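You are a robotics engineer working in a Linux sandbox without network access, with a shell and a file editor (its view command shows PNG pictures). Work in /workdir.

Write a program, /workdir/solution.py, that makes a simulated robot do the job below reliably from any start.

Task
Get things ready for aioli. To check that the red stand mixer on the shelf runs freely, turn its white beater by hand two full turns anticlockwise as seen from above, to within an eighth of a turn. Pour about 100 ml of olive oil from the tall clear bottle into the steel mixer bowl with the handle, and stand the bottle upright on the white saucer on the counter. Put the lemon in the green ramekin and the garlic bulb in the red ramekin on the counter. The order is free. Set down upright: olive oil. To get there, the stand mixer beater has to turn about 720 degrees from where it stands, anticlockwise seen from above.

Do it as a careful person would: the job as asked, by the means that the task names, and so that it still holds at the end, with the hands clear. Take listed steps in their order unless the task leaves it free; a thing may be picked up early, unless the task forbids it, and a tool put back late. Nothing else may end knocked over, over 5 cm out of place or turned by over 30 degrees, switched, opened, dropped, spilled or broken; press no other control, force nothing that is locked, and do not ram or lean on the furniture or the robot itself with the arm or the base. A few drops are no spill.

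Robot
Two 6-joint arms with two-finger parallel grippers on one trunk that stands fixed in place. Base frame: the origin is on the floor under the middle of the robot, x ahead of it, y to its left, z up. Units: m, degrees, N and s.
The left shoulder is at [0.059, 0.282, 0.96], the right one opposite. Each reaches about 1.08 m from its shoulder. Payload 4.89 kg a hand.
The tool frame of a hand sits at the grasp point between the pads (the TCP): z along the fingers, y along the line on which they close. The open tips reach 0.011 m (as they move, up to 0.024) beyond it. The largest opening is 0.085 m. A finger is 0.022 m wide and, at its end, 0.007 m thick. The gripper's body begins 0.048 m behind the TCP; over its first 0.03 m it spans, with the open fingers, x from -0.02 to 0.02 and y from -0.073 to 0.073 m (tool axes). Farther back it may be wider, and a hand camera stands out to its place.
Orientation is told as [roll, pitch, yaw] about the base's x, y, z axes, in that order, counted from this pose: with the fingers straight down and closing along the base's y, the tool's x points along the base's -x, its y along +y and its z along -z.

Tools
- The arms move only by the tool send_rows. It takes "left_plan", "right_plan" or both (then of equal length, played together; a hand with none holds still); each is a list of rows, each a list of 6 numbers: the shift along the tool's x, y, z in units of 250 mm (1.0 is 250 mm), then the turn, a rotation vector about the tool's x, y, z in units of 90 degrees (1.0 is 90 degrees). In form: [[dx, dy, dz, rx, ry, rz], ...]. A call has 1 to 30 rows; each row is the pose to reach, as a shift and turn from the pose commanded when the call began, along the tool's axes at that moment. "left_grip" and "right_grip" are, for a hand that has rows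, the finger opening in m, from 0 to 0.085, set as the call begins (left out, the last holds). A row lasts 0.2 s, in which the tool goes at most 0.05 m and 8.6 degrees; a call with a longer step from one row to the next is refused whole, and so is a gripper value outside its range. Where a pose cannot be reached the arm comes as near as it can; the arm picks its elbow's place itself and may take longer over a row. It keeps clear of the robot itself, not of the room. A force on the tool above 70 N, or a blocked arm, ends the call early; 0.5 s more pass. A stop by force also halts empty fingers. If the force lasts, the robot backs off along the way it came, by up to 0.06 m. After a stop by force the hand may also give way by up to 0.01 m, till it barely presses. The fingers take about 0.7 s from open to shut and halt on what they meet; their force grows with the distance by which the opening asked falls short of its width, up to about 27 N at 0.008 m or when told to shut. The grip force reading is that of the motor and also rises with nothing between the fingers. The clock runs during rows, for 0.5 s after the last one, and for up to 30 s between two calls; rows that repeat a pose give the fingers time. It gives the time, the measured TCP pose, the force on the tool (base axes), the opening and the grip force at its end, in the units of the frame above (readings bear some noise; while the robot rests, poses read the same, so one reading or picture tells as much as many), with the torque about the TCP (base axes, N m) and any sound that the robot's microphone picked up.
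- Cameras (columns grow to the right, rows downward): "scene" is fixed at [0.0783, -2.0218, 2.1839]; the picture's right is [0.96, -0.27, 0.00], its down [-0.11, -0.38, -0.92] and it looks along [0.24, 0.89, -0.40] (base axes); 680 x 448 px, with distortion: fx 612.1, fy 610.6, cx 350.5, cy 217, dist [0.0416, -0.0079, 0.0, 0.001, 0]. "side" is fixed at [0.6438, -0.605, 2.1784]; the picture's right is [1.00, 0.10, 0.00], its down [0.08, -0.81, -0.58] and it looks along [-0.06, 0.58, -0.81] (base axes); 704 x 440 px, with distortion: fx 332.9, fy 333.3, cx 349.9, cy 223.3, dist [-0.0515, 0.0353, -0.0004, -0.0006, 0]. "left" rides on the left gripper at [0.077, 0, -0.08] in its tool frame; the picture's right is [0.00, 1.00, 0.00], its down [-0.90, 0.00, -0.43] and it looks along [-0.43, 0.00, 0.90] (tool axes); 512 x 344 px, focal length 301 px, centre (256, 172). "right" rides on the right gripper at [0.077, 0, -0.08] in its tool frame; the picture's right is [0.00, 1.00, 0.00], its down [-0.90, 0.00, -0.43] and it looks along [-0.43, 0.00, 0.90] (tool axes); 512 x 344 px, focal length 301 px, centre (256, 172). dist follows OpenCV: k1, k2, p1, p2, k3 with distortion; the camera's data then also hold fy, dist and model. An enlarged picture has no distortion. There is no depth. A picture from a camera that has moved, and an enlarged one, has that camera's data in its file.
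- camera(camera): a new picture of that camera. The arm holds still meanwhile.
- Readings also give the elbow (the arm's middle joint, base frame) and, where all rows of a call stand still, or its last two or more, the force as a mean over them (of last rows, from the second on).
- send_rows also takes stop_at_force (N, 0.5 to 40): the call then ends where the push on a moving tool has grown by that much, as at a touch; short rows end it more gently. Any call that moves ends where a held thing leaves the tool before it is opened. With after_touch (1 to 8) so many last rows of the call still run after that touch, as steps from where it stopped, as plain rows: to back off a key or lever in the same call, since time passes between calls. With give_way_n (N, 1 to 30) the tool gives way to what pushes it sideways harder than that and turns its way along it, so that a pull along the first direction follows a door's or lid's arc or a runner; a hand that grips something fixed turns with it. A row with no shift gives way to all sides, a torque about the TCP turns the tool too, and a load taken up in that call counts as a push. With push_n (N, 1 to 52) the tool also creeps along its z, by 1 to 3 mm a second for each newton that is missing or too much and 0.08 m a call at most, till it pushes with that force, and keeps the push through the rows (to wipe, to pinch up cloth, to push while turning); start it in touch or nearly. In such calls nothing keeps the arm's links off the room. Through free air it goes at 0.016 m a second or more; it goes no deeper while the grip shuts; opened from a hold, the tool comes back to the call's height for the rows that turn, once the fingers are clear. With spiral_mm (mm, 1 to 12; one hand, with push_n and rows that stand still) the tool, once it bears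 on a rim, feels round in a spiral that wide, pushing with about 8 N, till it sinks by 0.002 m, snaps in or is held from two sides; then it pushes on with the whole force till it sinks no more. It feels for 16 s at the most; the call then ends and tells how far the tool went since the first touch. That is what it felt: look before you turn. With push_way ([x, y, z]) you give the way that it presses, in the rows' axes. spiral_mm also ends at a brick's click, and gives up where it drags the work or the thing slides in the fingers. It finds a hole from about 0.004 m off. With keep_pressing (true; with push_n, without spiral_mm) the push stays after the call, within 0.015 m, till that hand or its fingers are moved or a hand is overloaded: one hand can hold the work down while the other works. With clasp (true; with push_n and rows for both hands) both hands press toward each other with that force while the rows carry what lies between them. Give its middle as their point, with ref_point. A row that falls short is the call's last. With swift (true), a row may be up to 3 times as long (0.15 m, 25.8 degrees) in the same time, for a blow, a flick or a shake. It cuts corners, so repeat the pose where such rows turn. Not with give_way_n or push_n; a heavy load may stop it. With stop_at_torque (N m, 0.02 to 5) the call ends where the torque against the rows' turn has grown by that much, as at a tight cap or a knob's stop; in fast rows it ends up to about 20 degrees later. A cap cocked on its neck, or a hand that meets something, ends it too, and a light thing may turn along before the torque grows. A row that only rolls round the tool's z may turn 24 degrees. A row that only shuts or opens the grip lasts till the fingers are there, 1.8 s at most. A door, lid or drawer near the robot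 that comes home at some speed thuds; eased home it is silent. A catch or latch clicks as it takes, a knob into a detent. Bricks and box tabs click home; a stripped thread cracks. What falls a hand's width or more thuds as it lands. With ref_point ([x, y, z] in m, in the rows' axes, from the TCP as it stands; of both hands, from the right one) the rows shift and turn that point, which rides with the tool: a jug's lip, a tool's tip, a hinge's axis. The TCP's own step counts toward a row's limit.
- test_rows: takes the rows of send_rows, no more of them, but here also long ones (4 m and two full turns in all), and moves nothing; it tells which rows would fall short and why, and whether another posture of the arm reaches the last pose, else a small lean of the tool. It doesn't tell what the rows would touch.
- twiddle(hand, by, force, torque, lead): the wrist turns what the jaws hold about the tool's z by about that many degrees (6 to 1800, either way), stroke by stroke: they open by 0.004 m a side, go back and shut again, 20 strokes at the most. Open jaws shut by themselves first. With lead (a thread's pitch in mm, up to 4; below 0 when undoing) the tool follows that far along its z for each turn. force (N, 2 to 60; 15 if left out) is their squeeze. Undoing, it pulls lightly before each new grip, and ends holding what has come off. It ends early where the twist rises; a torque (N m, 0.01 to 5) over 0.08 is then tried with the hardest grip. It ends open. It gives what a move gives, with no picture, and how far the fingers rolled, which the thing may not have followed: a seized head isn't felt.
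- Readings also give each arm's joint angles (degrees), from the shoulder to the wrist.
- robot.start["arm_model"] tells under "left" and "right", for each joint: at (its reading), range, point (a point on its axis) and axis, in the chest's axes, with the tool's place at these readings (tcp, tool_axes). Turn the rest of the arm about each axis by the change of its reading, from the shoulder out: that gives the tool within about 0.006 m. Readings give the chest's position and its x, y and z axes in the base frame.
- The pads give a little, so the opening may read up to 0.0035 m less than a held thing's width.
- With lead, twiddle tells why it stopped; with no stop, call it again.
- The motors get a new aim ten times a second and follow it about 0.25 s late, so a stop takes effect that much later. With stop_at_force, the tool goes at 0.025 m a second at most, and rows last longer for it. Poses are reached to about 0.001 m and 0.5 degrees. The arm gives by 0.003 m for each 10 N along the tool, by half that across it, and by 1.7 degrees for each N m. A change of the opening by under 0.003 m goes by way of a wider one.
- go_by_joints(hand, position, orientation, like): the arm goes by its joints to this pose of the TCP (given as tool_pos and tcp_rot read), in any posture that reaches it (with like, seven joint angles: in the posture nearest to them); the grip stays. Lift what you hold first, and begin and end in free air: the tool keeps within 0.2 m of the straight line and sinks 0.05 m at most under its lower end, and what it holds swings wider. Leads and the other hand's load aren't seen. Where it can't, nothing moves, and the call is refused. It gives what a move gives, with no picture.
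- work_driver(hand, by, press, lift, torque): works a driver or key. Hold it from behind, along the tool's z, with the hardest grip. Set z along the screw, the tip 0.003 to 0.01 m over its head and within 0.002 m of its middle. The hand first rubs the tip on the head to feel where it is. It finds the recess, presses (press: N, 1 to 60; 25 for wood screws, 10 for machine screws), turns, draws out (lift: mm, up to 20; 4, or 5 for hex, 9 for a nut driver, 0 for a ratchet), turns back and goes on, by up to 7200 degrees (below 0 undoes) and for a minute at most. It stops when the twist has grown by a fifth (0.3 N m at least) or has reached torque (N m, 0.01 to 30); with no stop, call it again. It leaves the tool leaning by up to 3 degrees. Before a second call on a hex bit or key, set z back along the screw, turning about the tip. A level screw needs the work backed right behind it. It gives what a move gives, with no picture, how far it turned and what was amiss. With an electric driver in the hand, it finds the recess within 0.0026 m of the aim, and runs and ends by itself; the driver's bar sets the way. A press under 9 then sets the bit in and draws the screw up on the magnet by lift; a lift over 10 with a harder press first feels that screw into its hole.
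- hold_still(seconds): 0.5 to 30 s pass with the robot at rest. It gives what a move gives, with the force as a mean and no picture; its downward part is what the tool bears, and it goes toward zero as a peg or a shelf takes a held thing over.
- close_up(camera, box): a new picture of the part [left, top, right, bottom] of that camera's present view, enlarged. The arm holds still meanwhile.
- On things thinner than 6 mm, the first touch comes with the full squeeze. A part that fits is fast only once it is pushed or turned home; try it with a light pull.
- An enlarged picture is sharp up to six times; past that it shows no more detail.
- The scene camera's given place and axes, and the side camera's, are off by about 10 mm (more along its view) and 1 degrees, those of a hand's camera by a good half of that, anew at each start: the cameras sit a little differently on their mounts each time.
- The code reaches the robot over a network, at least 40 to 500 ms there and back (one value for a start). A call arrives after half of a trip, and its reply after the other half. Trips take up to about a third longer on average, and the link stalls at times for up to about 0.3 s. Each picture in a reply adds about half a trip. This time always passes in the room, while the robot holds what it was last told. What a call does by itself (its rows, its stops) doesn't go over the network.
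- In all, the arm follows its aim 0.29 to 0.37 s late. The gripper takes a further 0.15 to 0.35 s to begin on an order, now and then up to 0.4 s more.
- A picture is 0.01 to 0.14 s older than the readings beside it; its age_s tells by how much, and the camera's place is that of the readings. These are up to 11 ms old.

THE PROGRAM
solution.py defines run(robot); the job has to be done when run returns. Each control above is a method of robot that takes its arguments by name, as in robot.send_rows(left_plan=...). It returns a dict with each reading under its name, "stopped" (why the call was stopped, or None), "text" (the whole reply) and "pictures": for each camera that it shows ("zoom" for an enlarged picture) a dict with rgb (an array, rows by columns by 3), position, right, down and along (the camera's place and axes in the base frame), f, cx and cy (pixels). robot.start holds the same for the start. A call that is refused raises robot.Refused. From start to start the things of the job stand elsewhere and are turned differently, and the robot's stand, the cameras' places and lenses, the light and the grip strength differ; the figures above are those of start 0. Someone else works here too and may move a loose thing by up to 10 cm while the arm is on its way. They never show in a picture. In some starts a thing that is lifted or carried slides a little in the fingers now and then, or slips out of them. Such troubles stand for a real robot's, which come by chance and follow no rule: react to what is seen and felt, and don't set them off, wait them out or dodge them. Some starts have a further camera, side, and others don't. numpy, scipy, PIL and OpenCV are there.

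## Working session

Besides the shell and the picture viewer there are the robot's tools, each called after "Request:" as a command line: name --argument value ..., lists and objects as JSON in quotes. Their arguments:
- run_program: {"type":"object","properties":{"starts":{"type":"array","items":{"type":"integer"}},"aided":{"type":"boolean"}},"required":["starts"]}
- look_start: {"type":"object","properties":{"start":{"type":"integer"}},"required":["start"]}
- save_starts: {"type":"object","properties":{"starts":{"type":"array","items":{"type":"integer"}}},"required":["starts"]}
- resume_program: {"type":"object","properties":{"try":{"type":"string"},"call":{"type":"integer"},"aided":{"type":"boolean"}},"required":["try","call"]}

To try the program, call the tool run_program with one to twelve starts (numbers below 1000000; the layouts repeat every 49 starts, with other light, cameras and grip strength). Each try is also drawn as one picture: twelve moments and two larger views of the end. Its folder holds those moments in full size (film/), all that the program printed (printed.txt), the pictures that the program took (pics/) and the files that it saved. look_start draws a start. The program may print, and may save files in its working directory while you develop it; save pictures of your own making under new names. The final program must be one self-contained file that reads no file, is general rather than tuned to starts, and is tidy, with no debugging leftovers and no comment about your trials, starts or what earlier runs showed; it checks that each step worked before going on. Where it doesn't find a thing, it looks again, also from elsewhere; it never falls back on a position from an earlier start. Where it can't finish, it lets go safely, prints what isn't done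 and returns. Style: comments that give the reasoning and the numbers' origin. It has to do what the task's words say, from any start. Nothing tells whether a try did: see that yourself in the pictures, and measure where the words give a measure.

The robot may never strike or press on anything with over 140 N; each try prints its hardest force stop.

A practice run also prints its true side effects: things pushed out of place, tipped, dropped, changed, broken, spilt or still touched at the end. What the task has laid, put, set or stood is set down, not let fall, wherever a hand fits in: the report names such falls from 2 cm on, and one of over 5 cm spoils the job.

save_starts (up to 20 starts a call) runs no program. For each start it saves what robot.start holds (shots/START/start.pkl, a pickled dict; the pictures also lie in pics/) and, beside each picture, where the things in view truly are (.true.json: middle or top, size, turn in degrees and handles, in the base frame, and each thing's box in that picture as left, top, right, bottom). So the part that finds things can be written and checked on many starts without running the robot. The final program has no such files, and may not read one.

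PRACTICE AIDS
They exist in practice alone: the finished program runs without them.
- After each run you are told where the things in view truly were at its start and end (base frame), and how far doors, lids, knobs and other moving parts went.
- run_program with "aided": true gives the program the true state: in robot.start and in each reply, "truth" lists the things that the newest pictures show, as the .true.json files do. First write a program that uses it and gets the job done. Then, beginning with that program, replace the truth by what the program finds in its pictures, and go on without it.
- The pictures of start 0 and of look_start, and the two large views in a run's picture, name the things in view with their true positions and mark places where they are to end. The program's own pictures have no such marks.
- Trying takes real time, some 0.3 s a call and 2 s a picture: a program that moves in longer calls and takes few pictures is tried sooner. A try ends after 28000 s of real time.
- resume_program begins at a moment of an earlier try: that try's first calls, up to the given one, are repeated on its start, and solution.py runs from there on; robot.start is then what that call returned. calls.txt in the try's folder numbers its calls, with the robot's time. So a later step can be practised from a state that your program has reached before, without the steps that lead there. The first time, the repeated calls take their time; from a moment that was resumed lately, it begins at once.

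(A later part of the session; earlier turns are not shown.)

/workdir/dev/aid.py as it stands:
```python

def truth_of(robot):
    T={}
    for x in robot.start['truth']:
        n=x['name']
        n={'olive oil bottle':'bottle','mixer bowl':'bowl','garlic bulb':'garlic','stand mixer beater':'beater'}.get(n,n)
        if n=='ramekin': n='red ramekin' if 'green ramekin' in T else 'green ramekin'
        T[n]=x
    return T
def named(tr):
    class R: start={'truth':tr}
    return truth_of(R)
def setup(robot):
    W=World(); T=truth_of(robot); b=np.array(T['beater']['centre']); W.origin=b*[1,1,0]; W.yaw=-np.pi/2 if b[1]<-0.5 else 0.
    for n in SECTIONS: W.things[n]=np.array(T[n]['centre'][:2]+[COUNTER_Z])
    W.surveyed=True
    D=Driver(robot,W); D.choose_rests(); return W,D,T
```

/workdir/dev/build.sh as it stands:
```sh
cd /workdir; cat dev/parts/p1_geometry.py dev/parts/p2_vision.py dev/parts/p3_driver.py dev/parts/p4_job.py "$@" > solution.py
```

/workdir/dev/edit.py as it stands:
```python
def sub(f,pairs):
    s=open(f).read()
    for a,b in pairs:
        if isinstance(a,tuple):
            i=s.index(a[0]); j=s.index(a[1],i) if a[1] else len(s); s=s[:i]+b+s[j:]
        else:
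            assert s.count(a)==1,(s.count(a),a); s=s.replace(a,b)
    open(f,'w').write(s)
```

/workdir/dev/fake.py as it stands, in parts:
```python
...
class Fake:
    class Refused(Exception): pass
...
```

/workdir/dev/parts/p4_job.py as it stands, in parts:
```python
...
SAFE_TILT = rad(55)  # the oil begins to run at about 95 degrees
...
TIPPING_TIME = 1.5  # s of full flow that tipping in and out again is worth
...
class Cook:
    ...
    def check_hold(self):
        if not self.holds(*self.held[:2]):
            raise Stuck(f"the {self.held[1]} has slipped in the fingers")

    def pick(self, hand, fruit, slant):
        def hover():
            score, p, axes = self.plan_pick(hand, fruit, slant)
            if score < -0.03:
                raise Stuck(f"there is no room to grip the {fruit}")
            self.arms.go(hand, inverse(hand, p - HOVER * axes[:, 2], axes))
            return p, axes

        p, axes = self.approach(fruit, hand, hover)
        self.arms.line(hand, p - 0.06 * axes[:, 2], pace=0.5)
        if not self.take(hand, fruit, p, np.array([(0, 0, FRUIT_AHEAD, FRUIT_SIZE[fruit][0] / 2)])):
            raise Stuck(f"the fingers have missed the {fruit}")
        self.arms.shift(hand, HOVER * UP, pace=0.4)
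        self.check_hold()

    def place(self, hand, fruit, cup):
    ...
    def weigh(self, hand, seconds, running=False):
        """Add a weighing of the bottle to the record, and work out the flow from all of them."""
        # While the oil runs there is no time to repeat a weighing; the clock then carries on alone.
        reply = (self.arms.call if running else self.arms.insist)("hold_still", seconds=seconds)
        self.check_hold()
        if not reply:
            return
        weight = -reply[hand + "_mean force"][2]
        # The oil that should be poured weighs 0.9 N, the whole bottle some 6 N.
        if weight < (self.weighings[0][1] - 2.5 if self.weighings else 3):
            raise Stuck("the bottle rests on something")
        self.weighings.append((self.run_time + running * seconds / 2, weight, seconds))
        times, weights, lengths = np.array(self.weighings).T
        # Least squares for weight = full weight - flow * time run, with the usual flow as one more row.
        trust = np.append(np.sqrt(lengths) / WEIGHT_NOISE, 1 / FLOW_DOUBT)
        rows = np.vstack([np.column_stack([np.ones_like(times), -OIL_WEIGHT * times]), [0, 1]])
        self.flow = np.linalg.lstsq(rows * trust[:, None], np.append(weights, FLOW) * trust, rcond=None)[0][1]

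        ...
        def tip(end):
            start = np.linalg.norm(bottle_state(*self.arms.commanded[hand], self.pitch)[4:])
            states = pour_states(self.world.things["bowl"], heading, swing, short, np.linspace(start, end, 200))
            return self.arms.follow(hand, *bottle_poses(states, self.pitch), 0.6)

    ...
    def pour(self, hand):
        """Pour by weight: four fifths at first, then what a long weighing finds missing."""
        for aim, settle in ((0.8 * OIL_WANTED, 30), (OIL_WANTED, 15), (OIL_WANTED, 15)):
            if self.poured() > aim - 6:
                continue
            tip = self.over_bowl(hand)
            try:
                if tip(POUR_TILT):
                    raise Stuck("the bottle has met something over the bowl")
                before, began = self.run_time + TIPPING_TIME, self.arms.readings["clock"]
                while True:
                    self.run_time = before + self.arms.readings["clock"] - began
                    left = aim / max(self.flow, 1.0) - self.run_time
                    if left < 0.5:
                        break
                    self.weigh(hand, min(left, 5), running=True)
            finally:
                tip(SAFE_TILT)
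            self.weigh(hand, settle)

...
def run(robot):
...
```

```bash
cd /workdir/dev; cat > e_pour.py <<'EOF'
from edit import sub
sub('parts/p4_job.py',[
(('''        # While the oil runs there is no time to repeat''','''        self.check_hold()
        if not reply:'''),
'''        # While the oil runs there is no time to repeat a weighing; the clock then carries on alone.
        began = self.arms.readings["clock"]
        reply = (self.arms.call if running else self.arms.insist)("hold_still", seconds=seconds)
        self.run_time += running * (self.arms.readings["clock"] - began)
'''),
('''self.weighings.append((self.run_time + running * seconds / 2, weight, seconds))''',
 '''self.weighings.append((self.run_time - running * seconds / 2, weight, seconds))'''),
(('''                before, began = self.run_time + TIPPING_TIME''','''            finally:
                tip(SAFE_TILT)'''),
'''                self.run_time += TIPPING_TIME
                while (left := aim / max(self.flow, 1.0) - self.run_time) > 0.5:
                    self.weigh(hand, min(left, 5), running=True)
'''),
])
EOF
python3 e_pour.py; cd ..; sh dev/build.sh; python3 -m py_compile solution.py && echo ok; awk 'length>120' solution.py | wc -l; md5sum solution.py; diff dev/final_a.py solution.py; python3 --version
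```

```text
ok
0
003d497cbaec7aab770f642fa5b8f4be  solution.py
749a750
> CALL_TRIES = 6  # a controller that breaks off so many calls running is taken to be out of order
781a783,816
>     def off(self, hand, p, axes):
>         """How far the hand is from poses. Up to 1 may be sag: the bottle makes 2 mm and half a degree."""
>         reached, reached_axes = self.pose(hand)
>         return np.maximum(np.linalg.norm(p - reached, axis=-1) / 0.005,
>                           Rotation.from_matrix(reached_axes.T @ axes).magnitude() / rad(2))
> 
>     def call(self, tool, **arguments):
>         """Call one of the robot's tools. Returns the reply, or None if the controller broke the call off.
> 
>         Time has then passed and the robot may have moved, so its readings are fetched anew.
>         """
>         with contextlib.suppress(self.robot.Refused):
>             return self.note(getattr(self.robot, tool)(**arguments))
>         # These two give the readings and move nothing.
>         for idle, how in [("hold_still", {"seconds": 0.5}), ("send_rows", {"left_plan": [[0] * 6]})] * CALL_TRIES:
>             with contextlib.suppress(self.robot.Refused):
>                 self.note(getattr(self.robot, idle)(**how))
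>                 break
>         else:
>             raise Stuck("the controller gives no readings")
>         for hand in HANDS:
>             if hand + "_plan" not in arguments and self.off(hand, *self.commanded[hand]) > 2:
>                 self.commanded[hand] = self.pose(hand)
>                 raise Stuck(f"the {hand} hand has left its place in a call that was broken off")
>         return None
> 
>     def insist(self, tool, **arguments):
>         """The reply to a call that moves nothing, which is repeated if it is broken off."""
>         for _ in range(CALL_TRIES):
>             reply = self.call(tool, **arguments)
>             if reply:
>                 return reply
>         raise Stuck(f"the controller keeps breaking off {tool}")
> 
784c819,820
<         for i in range(0, len(positions), 30):
---
>         done = broken = 0
>         while done < len(positions):
786c822
<             p, a = positions[i:i + 30], axes[i:i + 30]
---
>             p, a = np.vstack([[p0], positions[done:done + 30]]), np.vstack([[axes0], axes[done:done + 30]])
788,800c824,835
<                               Rotation.from_matrix(axes0.T @ a).as_rotvec() / (np.pi / 2)])
<             try:
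<                 reply = self.note(self.robot.send_rows(**{hand + "_plan": rows.tolist()}, **options))
<             except self.robot.Refused as refusal:
<                 raise Stuck(f"a move was refused: {refusal}") from refusal
<             self.commanded[hand] = p[-1], a[-1]
<             reached, reached_axes = self.pose(hand)
<             # The bottle's weight bends the arm by 2 mm and half a degree; more is a changed command.
<             if (reply["stopped"] or np.linalg.norm(reached - p[-1]) > 0.005
<                     or Rotation.from_matrix(a[-1].T @ reached_axes).magnitude() > rad(2)):
<                 self.commanded[hand] = reached, reached_axes
<             if reply["stopped"]:
<                 return reply["stopped"]
---
>                               Rotation.from_matrix(axes0.T @ a).as_rotvec() / (np.pi / 2)])[1:]
>             reply = self.call("send_rows", **{hand + "_plan": rows.tolist()}, **options)
>             stopped = reply and reply["stopped"]
>             # Of a call that was broken off, any number of rows may have run: it goes on with the nearest.
>             last = len(rows) if reply else np.argmin(self.off(hand, p, a))
>             done, broken = (done + last, 0) if reply else (done + max(last - 1, 0), broken + 1)
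>             on_course = not stopped and self.off(hand, p[last], a[last]) <= 1
>             self.commanded[hand] = (p[last], a[last]) if on_course else self.pose(hand)
>             if stopped:
>                 return stopped
>             if broken == CALL_TRIES:
>                 raise Stuck("the controller keeps breaking off a move")
1057c1092
<         view = View((reply or self.robot.camera(camera=hand))["pictures"][hand], self.world, hand)
---
>         view = View((reply or self.arms.insist("camera", camera=hand))["pictures"][hand], self.world, hand)
1498c1533,1536
<         weight = -self.arms.note(self.robot.hold_still(seconds=seconds))[hand + "_mean force"][2]
---
>         # While the oil runs there is no time to repeat a weighing; the clock then carries on alone.
>         began = self.arms.readings["clock"]
>         reply = (self.arms.call if running else self.arms.insist)("hold_still", seconds=seconds)
>         self.run_time += running * (self.arms.readings["clock"] - began)
1499a1538,1540
>         if not reply:
>             return
>         weight = -reply[hand + "_mean force"][2]
1503c1544
<         self.weighings.append((self.run_time + running * seconds / 2, weight, seconds))
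---
>         self.weighings.append((self.run_time - running * seconds / 2, weight, seconds))
1559,1564c1600,1601
<                 before, began = self.run_time + TIPPING_TIME, self.arms.readings["clock"]
<                 while True:
<                     self.run_time = before + self.arms.readings["clock"] - began
<                     left = aim / max(self.flow, 1.0) - self.run_time
<                     if left < 0.5:
<                         break
---
>                 self.run_time += TIPPING_TIME
>                 while (left := aim / max(self.flow, 1.0) - self.run_time) > 0.5:
Python 3.13.15
```

```bash
cd /workdir; cat > dev/fake_broken.py <<'EOF'
"""The kinematic stand-in, with calls broken off at random."""
import sys
src=open('/workdir/dev/fake.py').read()
head,tail=src.split("os.makedirs('/tmp/fake'")
exec(head)
R=np.random.default_rng(int(sys.argv[1])); BR=[]
_s,_h,_c=Fake.send_rows,Fake.hold_still,Fake.camera
def sr(s,**k):
    if R.random()<0.08:
        key=[x for x in k if x.endswith('_plan')][0]; n=R.integers(0,len(k[key])+1)
        if n:
            kk=dict(k); kk[key]=k[key][:n]; _s(s,**kk)
        BR.append('s'); raise Fake.Refused('broke')
    return _s(s,**k)
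def hs(s,seconds):
    r=_h(s,seconds)
    if R.random()<0.5: BR.append('h'); raise Fake.Refused('broke')
    return r
def cm(s,camera):
    if R.random()<0.1: BR.append('c'); raise Fake.Refused('broke')
    return _c(s,camera)
Fake.send_rows,Fake.hold_still,Fake.camera=sr,hs,cm
os.makedirs('/tmp/fake',exist_ok=True); os.chdir('/tmp/fake')
import io,contextlib
for n in sys.argv[2:]:
    f=Fake(n); o=io.StringIO(); t0=time.time()
    with contextlib.redirect_stdout(o): run(f)
    print(n,o.getvalue().splitlines(),''.join(BR),round(time.time()-t0),flush=True); BR.clear()
EOF
ls shots | head -60 | tr '\n' ' '; nproc
(timeout 400 python3 dev/fake.py 0 1 > /tmp/f0.txt 2>&1 &) ; (timeout 400 python3 dev/fake_broken.py 1 2 3 > /tmp/f1.txt 2>&1 &); timeout 400 python3 dev/fake_broken.py 2 4 5 > /tmp/f2.txt 2>&1; sleep 5; cat /tmp/f0.txt /tmp/f1.txt /tmp/f2.txt
```

```text
0 1 10 11 12 13 133 14 15 16 17 18 19 2 20 21 22 23 24 25 26 27 28 29 3 30 31 32 33 34 35 36 37 38 39 4 40 41 42 43 44 45 46 47 48 49 5 58 6 7 8 84 9 2
0 [] 0 42 [] ['l 23 5 85', 'l 23 5 85']
1 [] 0 34 [] ['r -7 75 -90', 'r -3 75 -90']
2 ['Done: the beater has turned 720 degrees', 'Done: the lemon is in the green ramekin', 'Done: the garlic is in the red ramekin', 'Done: 99 ml of oil are in the bowl, and the bottle stands on the saucer'] ssscsscchshshhhhh 37
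3 ['Done: the beater has turned 720 degrees', 'Done: the lemon is in the green ramekin', 'Done: the garlic is in the red ramekin', 'Done: 109 ml of oil are in the bowl, and the bottle stands on the saucer'] shchshssshshshshcchschshshshchschshhhhhhhhhh 32
4 ['Done: the beater has turned 720 degrees', 'Done: the lemon is in the green ramekin', 'Done: the garlic is in the red ramekin', 'Done: 98 ml of oil are in the bowl, and the bottle stands on the saucer'] cssshshshsshshsshcsshhsssh 43
5 ['Done: the beater has turned 720 degrees', 'Done: the lemon is in the green ramekin', 'Done: the garlic is in the red ramekin', 'Done: 109 ml of oil are in the bowl, and the bottle stands on the saucer'] cshshshshshshshsshhhhhhhsh 35
```

Request:
run_program --starts '[187,188,189]'

```text
start 187: the program ran to its end; ended at 536 s after 149 calls; force stops 0; side effects: none; picture: runs/028_start187/film.png
truly, at the start (base frame, m): stand mixer beater middle [0.85, 0.32, 1.526], turned to 0.0 degrees (shut 0.0, open 180.0); olive oil bottle middle [0.51, 0.27, 1.022], turned -90.0 degrees; mixer bowl middle [0.618, 0.447, 0.945], turned -85.0 degrees; saucer middle [0.531, -0.059, 0.882], turned 69.0 degrees; lemon middle [0.523, -0.422, 0.898], turned -9.0 degrees; ramekin middle [0.89, 0.087, 0.896], turned -12.0 degrees; garlic bulb middle [0.568, 0.131, 0.896], turned 144.0 degrees; ramekin middle [1.029, -0.094, 0.896], turned -139.0 degrees; drinking water tap spout middle [0.76, 0.185, 1.039], turned to 0.0 degrees (shut 0.0, open 60.0); drinking water tap lever middle [0.804, 0.125, 0.939], turned to 0.0 degrees (shut 0.0, open 40.0); mixer plug middle [0.831, 0.526, 1.416], turned 90.0 degrees
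truly, at the end (base frame, m): stand mixer beater middle [0.85, 0.32, 1.526], turned to 725.1 degrees (shut 0.0, open 180.0); olive oil bottle middle [0.535, -0.055, 1.036], turned -135.0 degrees; mixer bowl middle [0.618, 0.447, 0.945], turned -85.0 degrees; saucer middle [0.531, -0.059, 0.882], turned 69.0 degrees; lemon middle [0.887, 0.093, 0.918], turned 119.0 degrees; ramekin middle [0.89, 0.087, 0.896], turned -12.0 degrees; garlic bulb middle [1.034, -0.091, 0.906], turned 172.0 degrees; ramekin middle [1.029, -0.094, 0.896], turned -139.0 degrees
truly, parts that move: stand mixer beater turns from 0 (shut) to 180 (open) degrees: 0 at the start, 0 to 725.1 on the way, 725.1 at the end; drinking water tap spout turns from 0 (shut) to 60 (open) degrees: 0 at the start, 0 to 0 on the way, 0 at the end; drinking water tap lever turns from 0 (shut) to 40 (open) degrees: 0 at the start, 0 to 0 on the way, 0 at the end; stand mixer head turns from 0 (shut) to 50 (open) degrees: -0 at the start, -0 to -0 on the way, -0 at the end; stand mixer speed dial turns from 0 (shut) to 120 (open) degrees: 0 at the start, 0 to 0 on the way, 0 at the end; corner cupboard drawer slides from 0 (shut) to 470 (open) mm: 0 at the start, 0 to 0 on the way, 0 at the end; mixer tap spout turns from 0 (shut) to 60 (open) degrees: 0 at the start, 0 to 0 on the way, 0 at the end; tap lever turns from 0 (shut) to 40 (open) degrees: 0 at the start, 0 to 0 on the way, 0 at the end
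Done: the beater has turned 723 degrees
Done: the lemon is in the green ramekin
Done: the garlic is in the red ramekin
Done: 106 ml of oil are in the bowl, and the bottle stands on the saucer

start 188: the program ran to its end; ended at 591 s after 155 calls; force stops 0; side effects: none; picture: runs/028_start188/film.png
truly, at the start (base frame, m): stand mixer beater middle [0.75, 0.32, 1.526], turned to 0.0 degrees (shut 0.0, open 180.0); olive oil bottle middle [0.462, 0.244, 1.022], turned 75.0 degrees; mixer bowl middle [0.553, 0.474, 0.945], turned 163.0 degrees; saucer middle [0.445, -0.055, 0.882], turned 28.0 degrees; lemon middle [0.422, -0.376, 0.898], turned 34.0 degrees; ramekin middle [0.771, 0.064, 0.896], turned 149.0 degrees; garlic bulb middle [0.369, 0.125, 0.896], turned -108.0 degrees; ramekin middle [0.802, 0.215, 0.896], turned -60.0 degrees; drinking water tap spout middle [0.66, 0.185, 1.039], turned to 0.0 degrees (shut 0.0, open 60.0); dinner plate middle [0.84, -0.2, 1.409], turned -90.0 degrees; drinking water tap lever middle [0.704, 0.125, 0.939], turned to 0.0 degrees (shut 0.0, open 40.0); mixer plug middle [0.731, 0.526, 1.416], turned 90.0 degrees; dinner plate middle [0.84, -0.201, 1.423], turned -90.0 degrees; paper towel roll middle [0.8, 0.437, 1.019], turned -90.0 degrees; dinner plate middle [0.84, -0.199, 1.438], turned -90.0 degrees; dinner plate middle [0.84, -0.2, 1.452], turned -90.0 degrees
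truly, at the end (base frame, m): stand mixer beater middle [0.75, 0.32, 1.526], turned to 723.9 degrees (shut 0.0, open 180.0); olive oil bottle middle [0.443, -0.052, 1.036], turned 41.0 degrees; mixer bowl middle [0.553, 0.474, 0.945], turned 163.0 degrees; saucer middle [0.445, -0.055, 0.882], turned 28.0 degrees; lemon middle [0.769, 0.07, 0.917], turned 105.0 degrees; ramekin middle [0.771, 0.064, 0.896], turned 149.0 degrees; garlic bulb middle [0.799, 0.219, 0.904], turned 127.0 degrees; ramekin middle [0.802, 0.215, 0.896], turned -60.0 degrees; drinking water tap spout middle [0.66, 0.185, 1.039], turned to 0.0 degrees (shut 0.0, open 60.0)
truly, parts that move: stand mixer beater turns from 0 (shut) to 180 (open) degrees: 0 at the start, 0 to 723.9 on the way, 723.9 at the end; drinking water tap spout turns from 0 (shut) to 60 (open) degrees: 0 at the start, 0 to 0 on the way, 0 at the end; drinking water tap lever turns from 0 (shut) to 40 (open) degrees: 0 at the start, 0 to 0 on the way, 0 at the end; stand mixer head turns from 0 (shut) to 50 (open) degrees: -0 at the start, -0 to -0 on the way, -0 at the end; stand mixer speed dial turns from 0 (shut) to 120 (open) degrees: 0 at the start, 0 to 0 on the way, 0 at the end; mixer tap spout turns from 0 (shut) to 60 (open) degrees: 0 at the start, 0 to 0 on the way, 0 at the end; corner cupboard drawer slides from 0 (shut) to 470 (open) mm: 0 at the start, 0 to 0 on the way, 0 at the end
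Done: the beater has turned 723 degrees
Done: the lemon is in the green ramekin
Done: the garlic is in the red ramekin
Done: 104 ml of oil are in the bowl, and the bottle stands on the saucer

start 189: the program ran to its end; ended at 486 s after 147 calls; force stops 0; side effects: none; picture: runs/028_start189/film.png
truly, at the start (base frame, m): stand mixer beater middle [0.85, 0.27, 1.526], turned to 0.0 degrees (shut 0.0, open 180.0); olive oil bottle middle [0.559, 0.188, 1.022], turned 166.0 degrees; mixer bowl middle [0.621, 0.407, 0.945], turned 179.0 degrees; saucer middle [0.514, -0.098, 0.882], turned -4.0 degrees; lemon middle [0.493, -0.337, 0.898], turned -175.0 degrees; ramekin middle [0.711, -0.148, 0.896], turned 166.0 degrees; garlic bulb middle [0.483, 0.095, 0.896], turned -116.0 degrees; ramekin middle [0.929, -0.093, 0.896], turned -117.0 degrees; drinking water tap spout middle [0.76, 0.135, 1.039], turned to 0.0 degrees (shut 0.0, open 60.0); mixer plug middle [0.831, 0.476, 1.416], turned 90.0 degrees
truly, at the end (base frame, m): stand mixer beater middle [0.85, 0.27, 1.526], turned to 725.4 degrees (shut 0.0, open 180.0); olive oil bottle middle [0.513, -0.099, 1.036], turned 151.0 degrees; mixer bowl middle [0.621, 0.407, 0.945], turned 179.0 degrees; saucer middle [0.514, -0.098, 0.882], turned -4.0 degrees; lemon middle [0.719, -0.154, 0.914], turned -149.0 degrees; ramekin middle [0.711, -0.148, 0.896], turned 166.0 degrees; garlic bulb middle [0.939, -0.091, 0.904], turned 167.0 degrees; ramekin middle [0.929, -0.093, 0.896], turned -117.0 degrees
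truly, parts that move: stand mixer beater turns from 0 (shut) to 180 (open) degrees: 0 at the start, 0 to 725.4 on the way, 725.4 at the end; drinking water tap spout turns from 0 (shut) to 60 (open) degrees: 0 at the start, 0 to 0 on the way, 0 at the end; stand mixer head turns from 0 (shut) to 50 (open) degrees: -0 at the start, -0 to -0 on the way, -0 at the end; stand mixer speed dial turns from 0 (shut) to 120 (open) degrees: 0 at the start, 0 to 0 on the way, 0 at the end; drinking water tap lever turns from 0 (shut) to 40 (open) degrees: 0 at the start, 0 to 0 on the way, 0 at the end; mixer tap spout turns from 0 (shut) to 60 (open) degrees: 0 at the start, 0 to 0 on the way, 0 at the end; corner cupboard drawer slides from 0 (shut) to 470 (open) mm: 0 at the start, 0 to 0 on the way, 0 at the end
Done: the beater has turned 724 degrees
Done: the lemon is in the green ramekin
Done: the garlic is in the red ramekin
Done: 95 ml of oil are in the bowl, and the bottle stands on the saucer
```

```bash
cd /workdir; md5sum solution.py; cp solution.py dev/final_b.py; for n in 187 188 189; do echo == $n; grep -n -B2 -A1 hold_still runs/028_start$n/calls.txt | cut -d- -f2- | cut -d: -f2- | tr '\n' ';'; echo; done
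```

```text
003d497cbaec7aab770f642fa5b8f4be  solution.py
== 187
112 342.2 s send_rows;113 344.3 s send_rows;114 375.0 s hold_still;115 377.1 s send_rows;-;119 393.6 s send_rows;120 397.8 s send_rows;121 403.6 s hold_still;122 409.2 s hold_still;123 415.0 s hold_still;124 420.7 s hold_still;125 425.0 s send_rows;126 455.7 s hold_still;127 457.7 s send_rows;-;130 469.0 s send_rows;131 473.3 s send_rows;132 476.5 s hold_still;133 480.8 s send_rows;134 496.5 s hold_still;135 496.8 s camera;
== 188
118 397.9 s send_rows;119 400.1 s send_rows;120 430.9 s hold_still;121 433.1 s send_rows;-;125 450.1 s send_rows;126 454.5 s send_rows;127 460.3 s hold_still;128 466.1 s hold_still;129 471.9 s hold_still;130 474.0 s hold_still;131 478.4 s send_rows;132 509.3 s hold_still;133 511.5 s send_rows;-;136 522.9 s send_rows;137 527.3 s send_rows;138 529.5 s hold_still;139 533.9 s send_rows;140 549.7 s hold_still;141 550.0 s camera;
== 189
116 330.1 s send_rows;117 332.2 s send_rows;118 362.8 s hold_still;119 364.7 s send_rows;-;123 382.7 s send_rows;124 386.8 s send_rows;125 392.4 s hold_still;126 398.0 s hold_still;127 403.6 s hold_still;128 409.1 s hold_still;129 410.3 s hold_still;130 414.5 s send_rows;131 445.0 s hold_still;132 445.1 s camera;
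```

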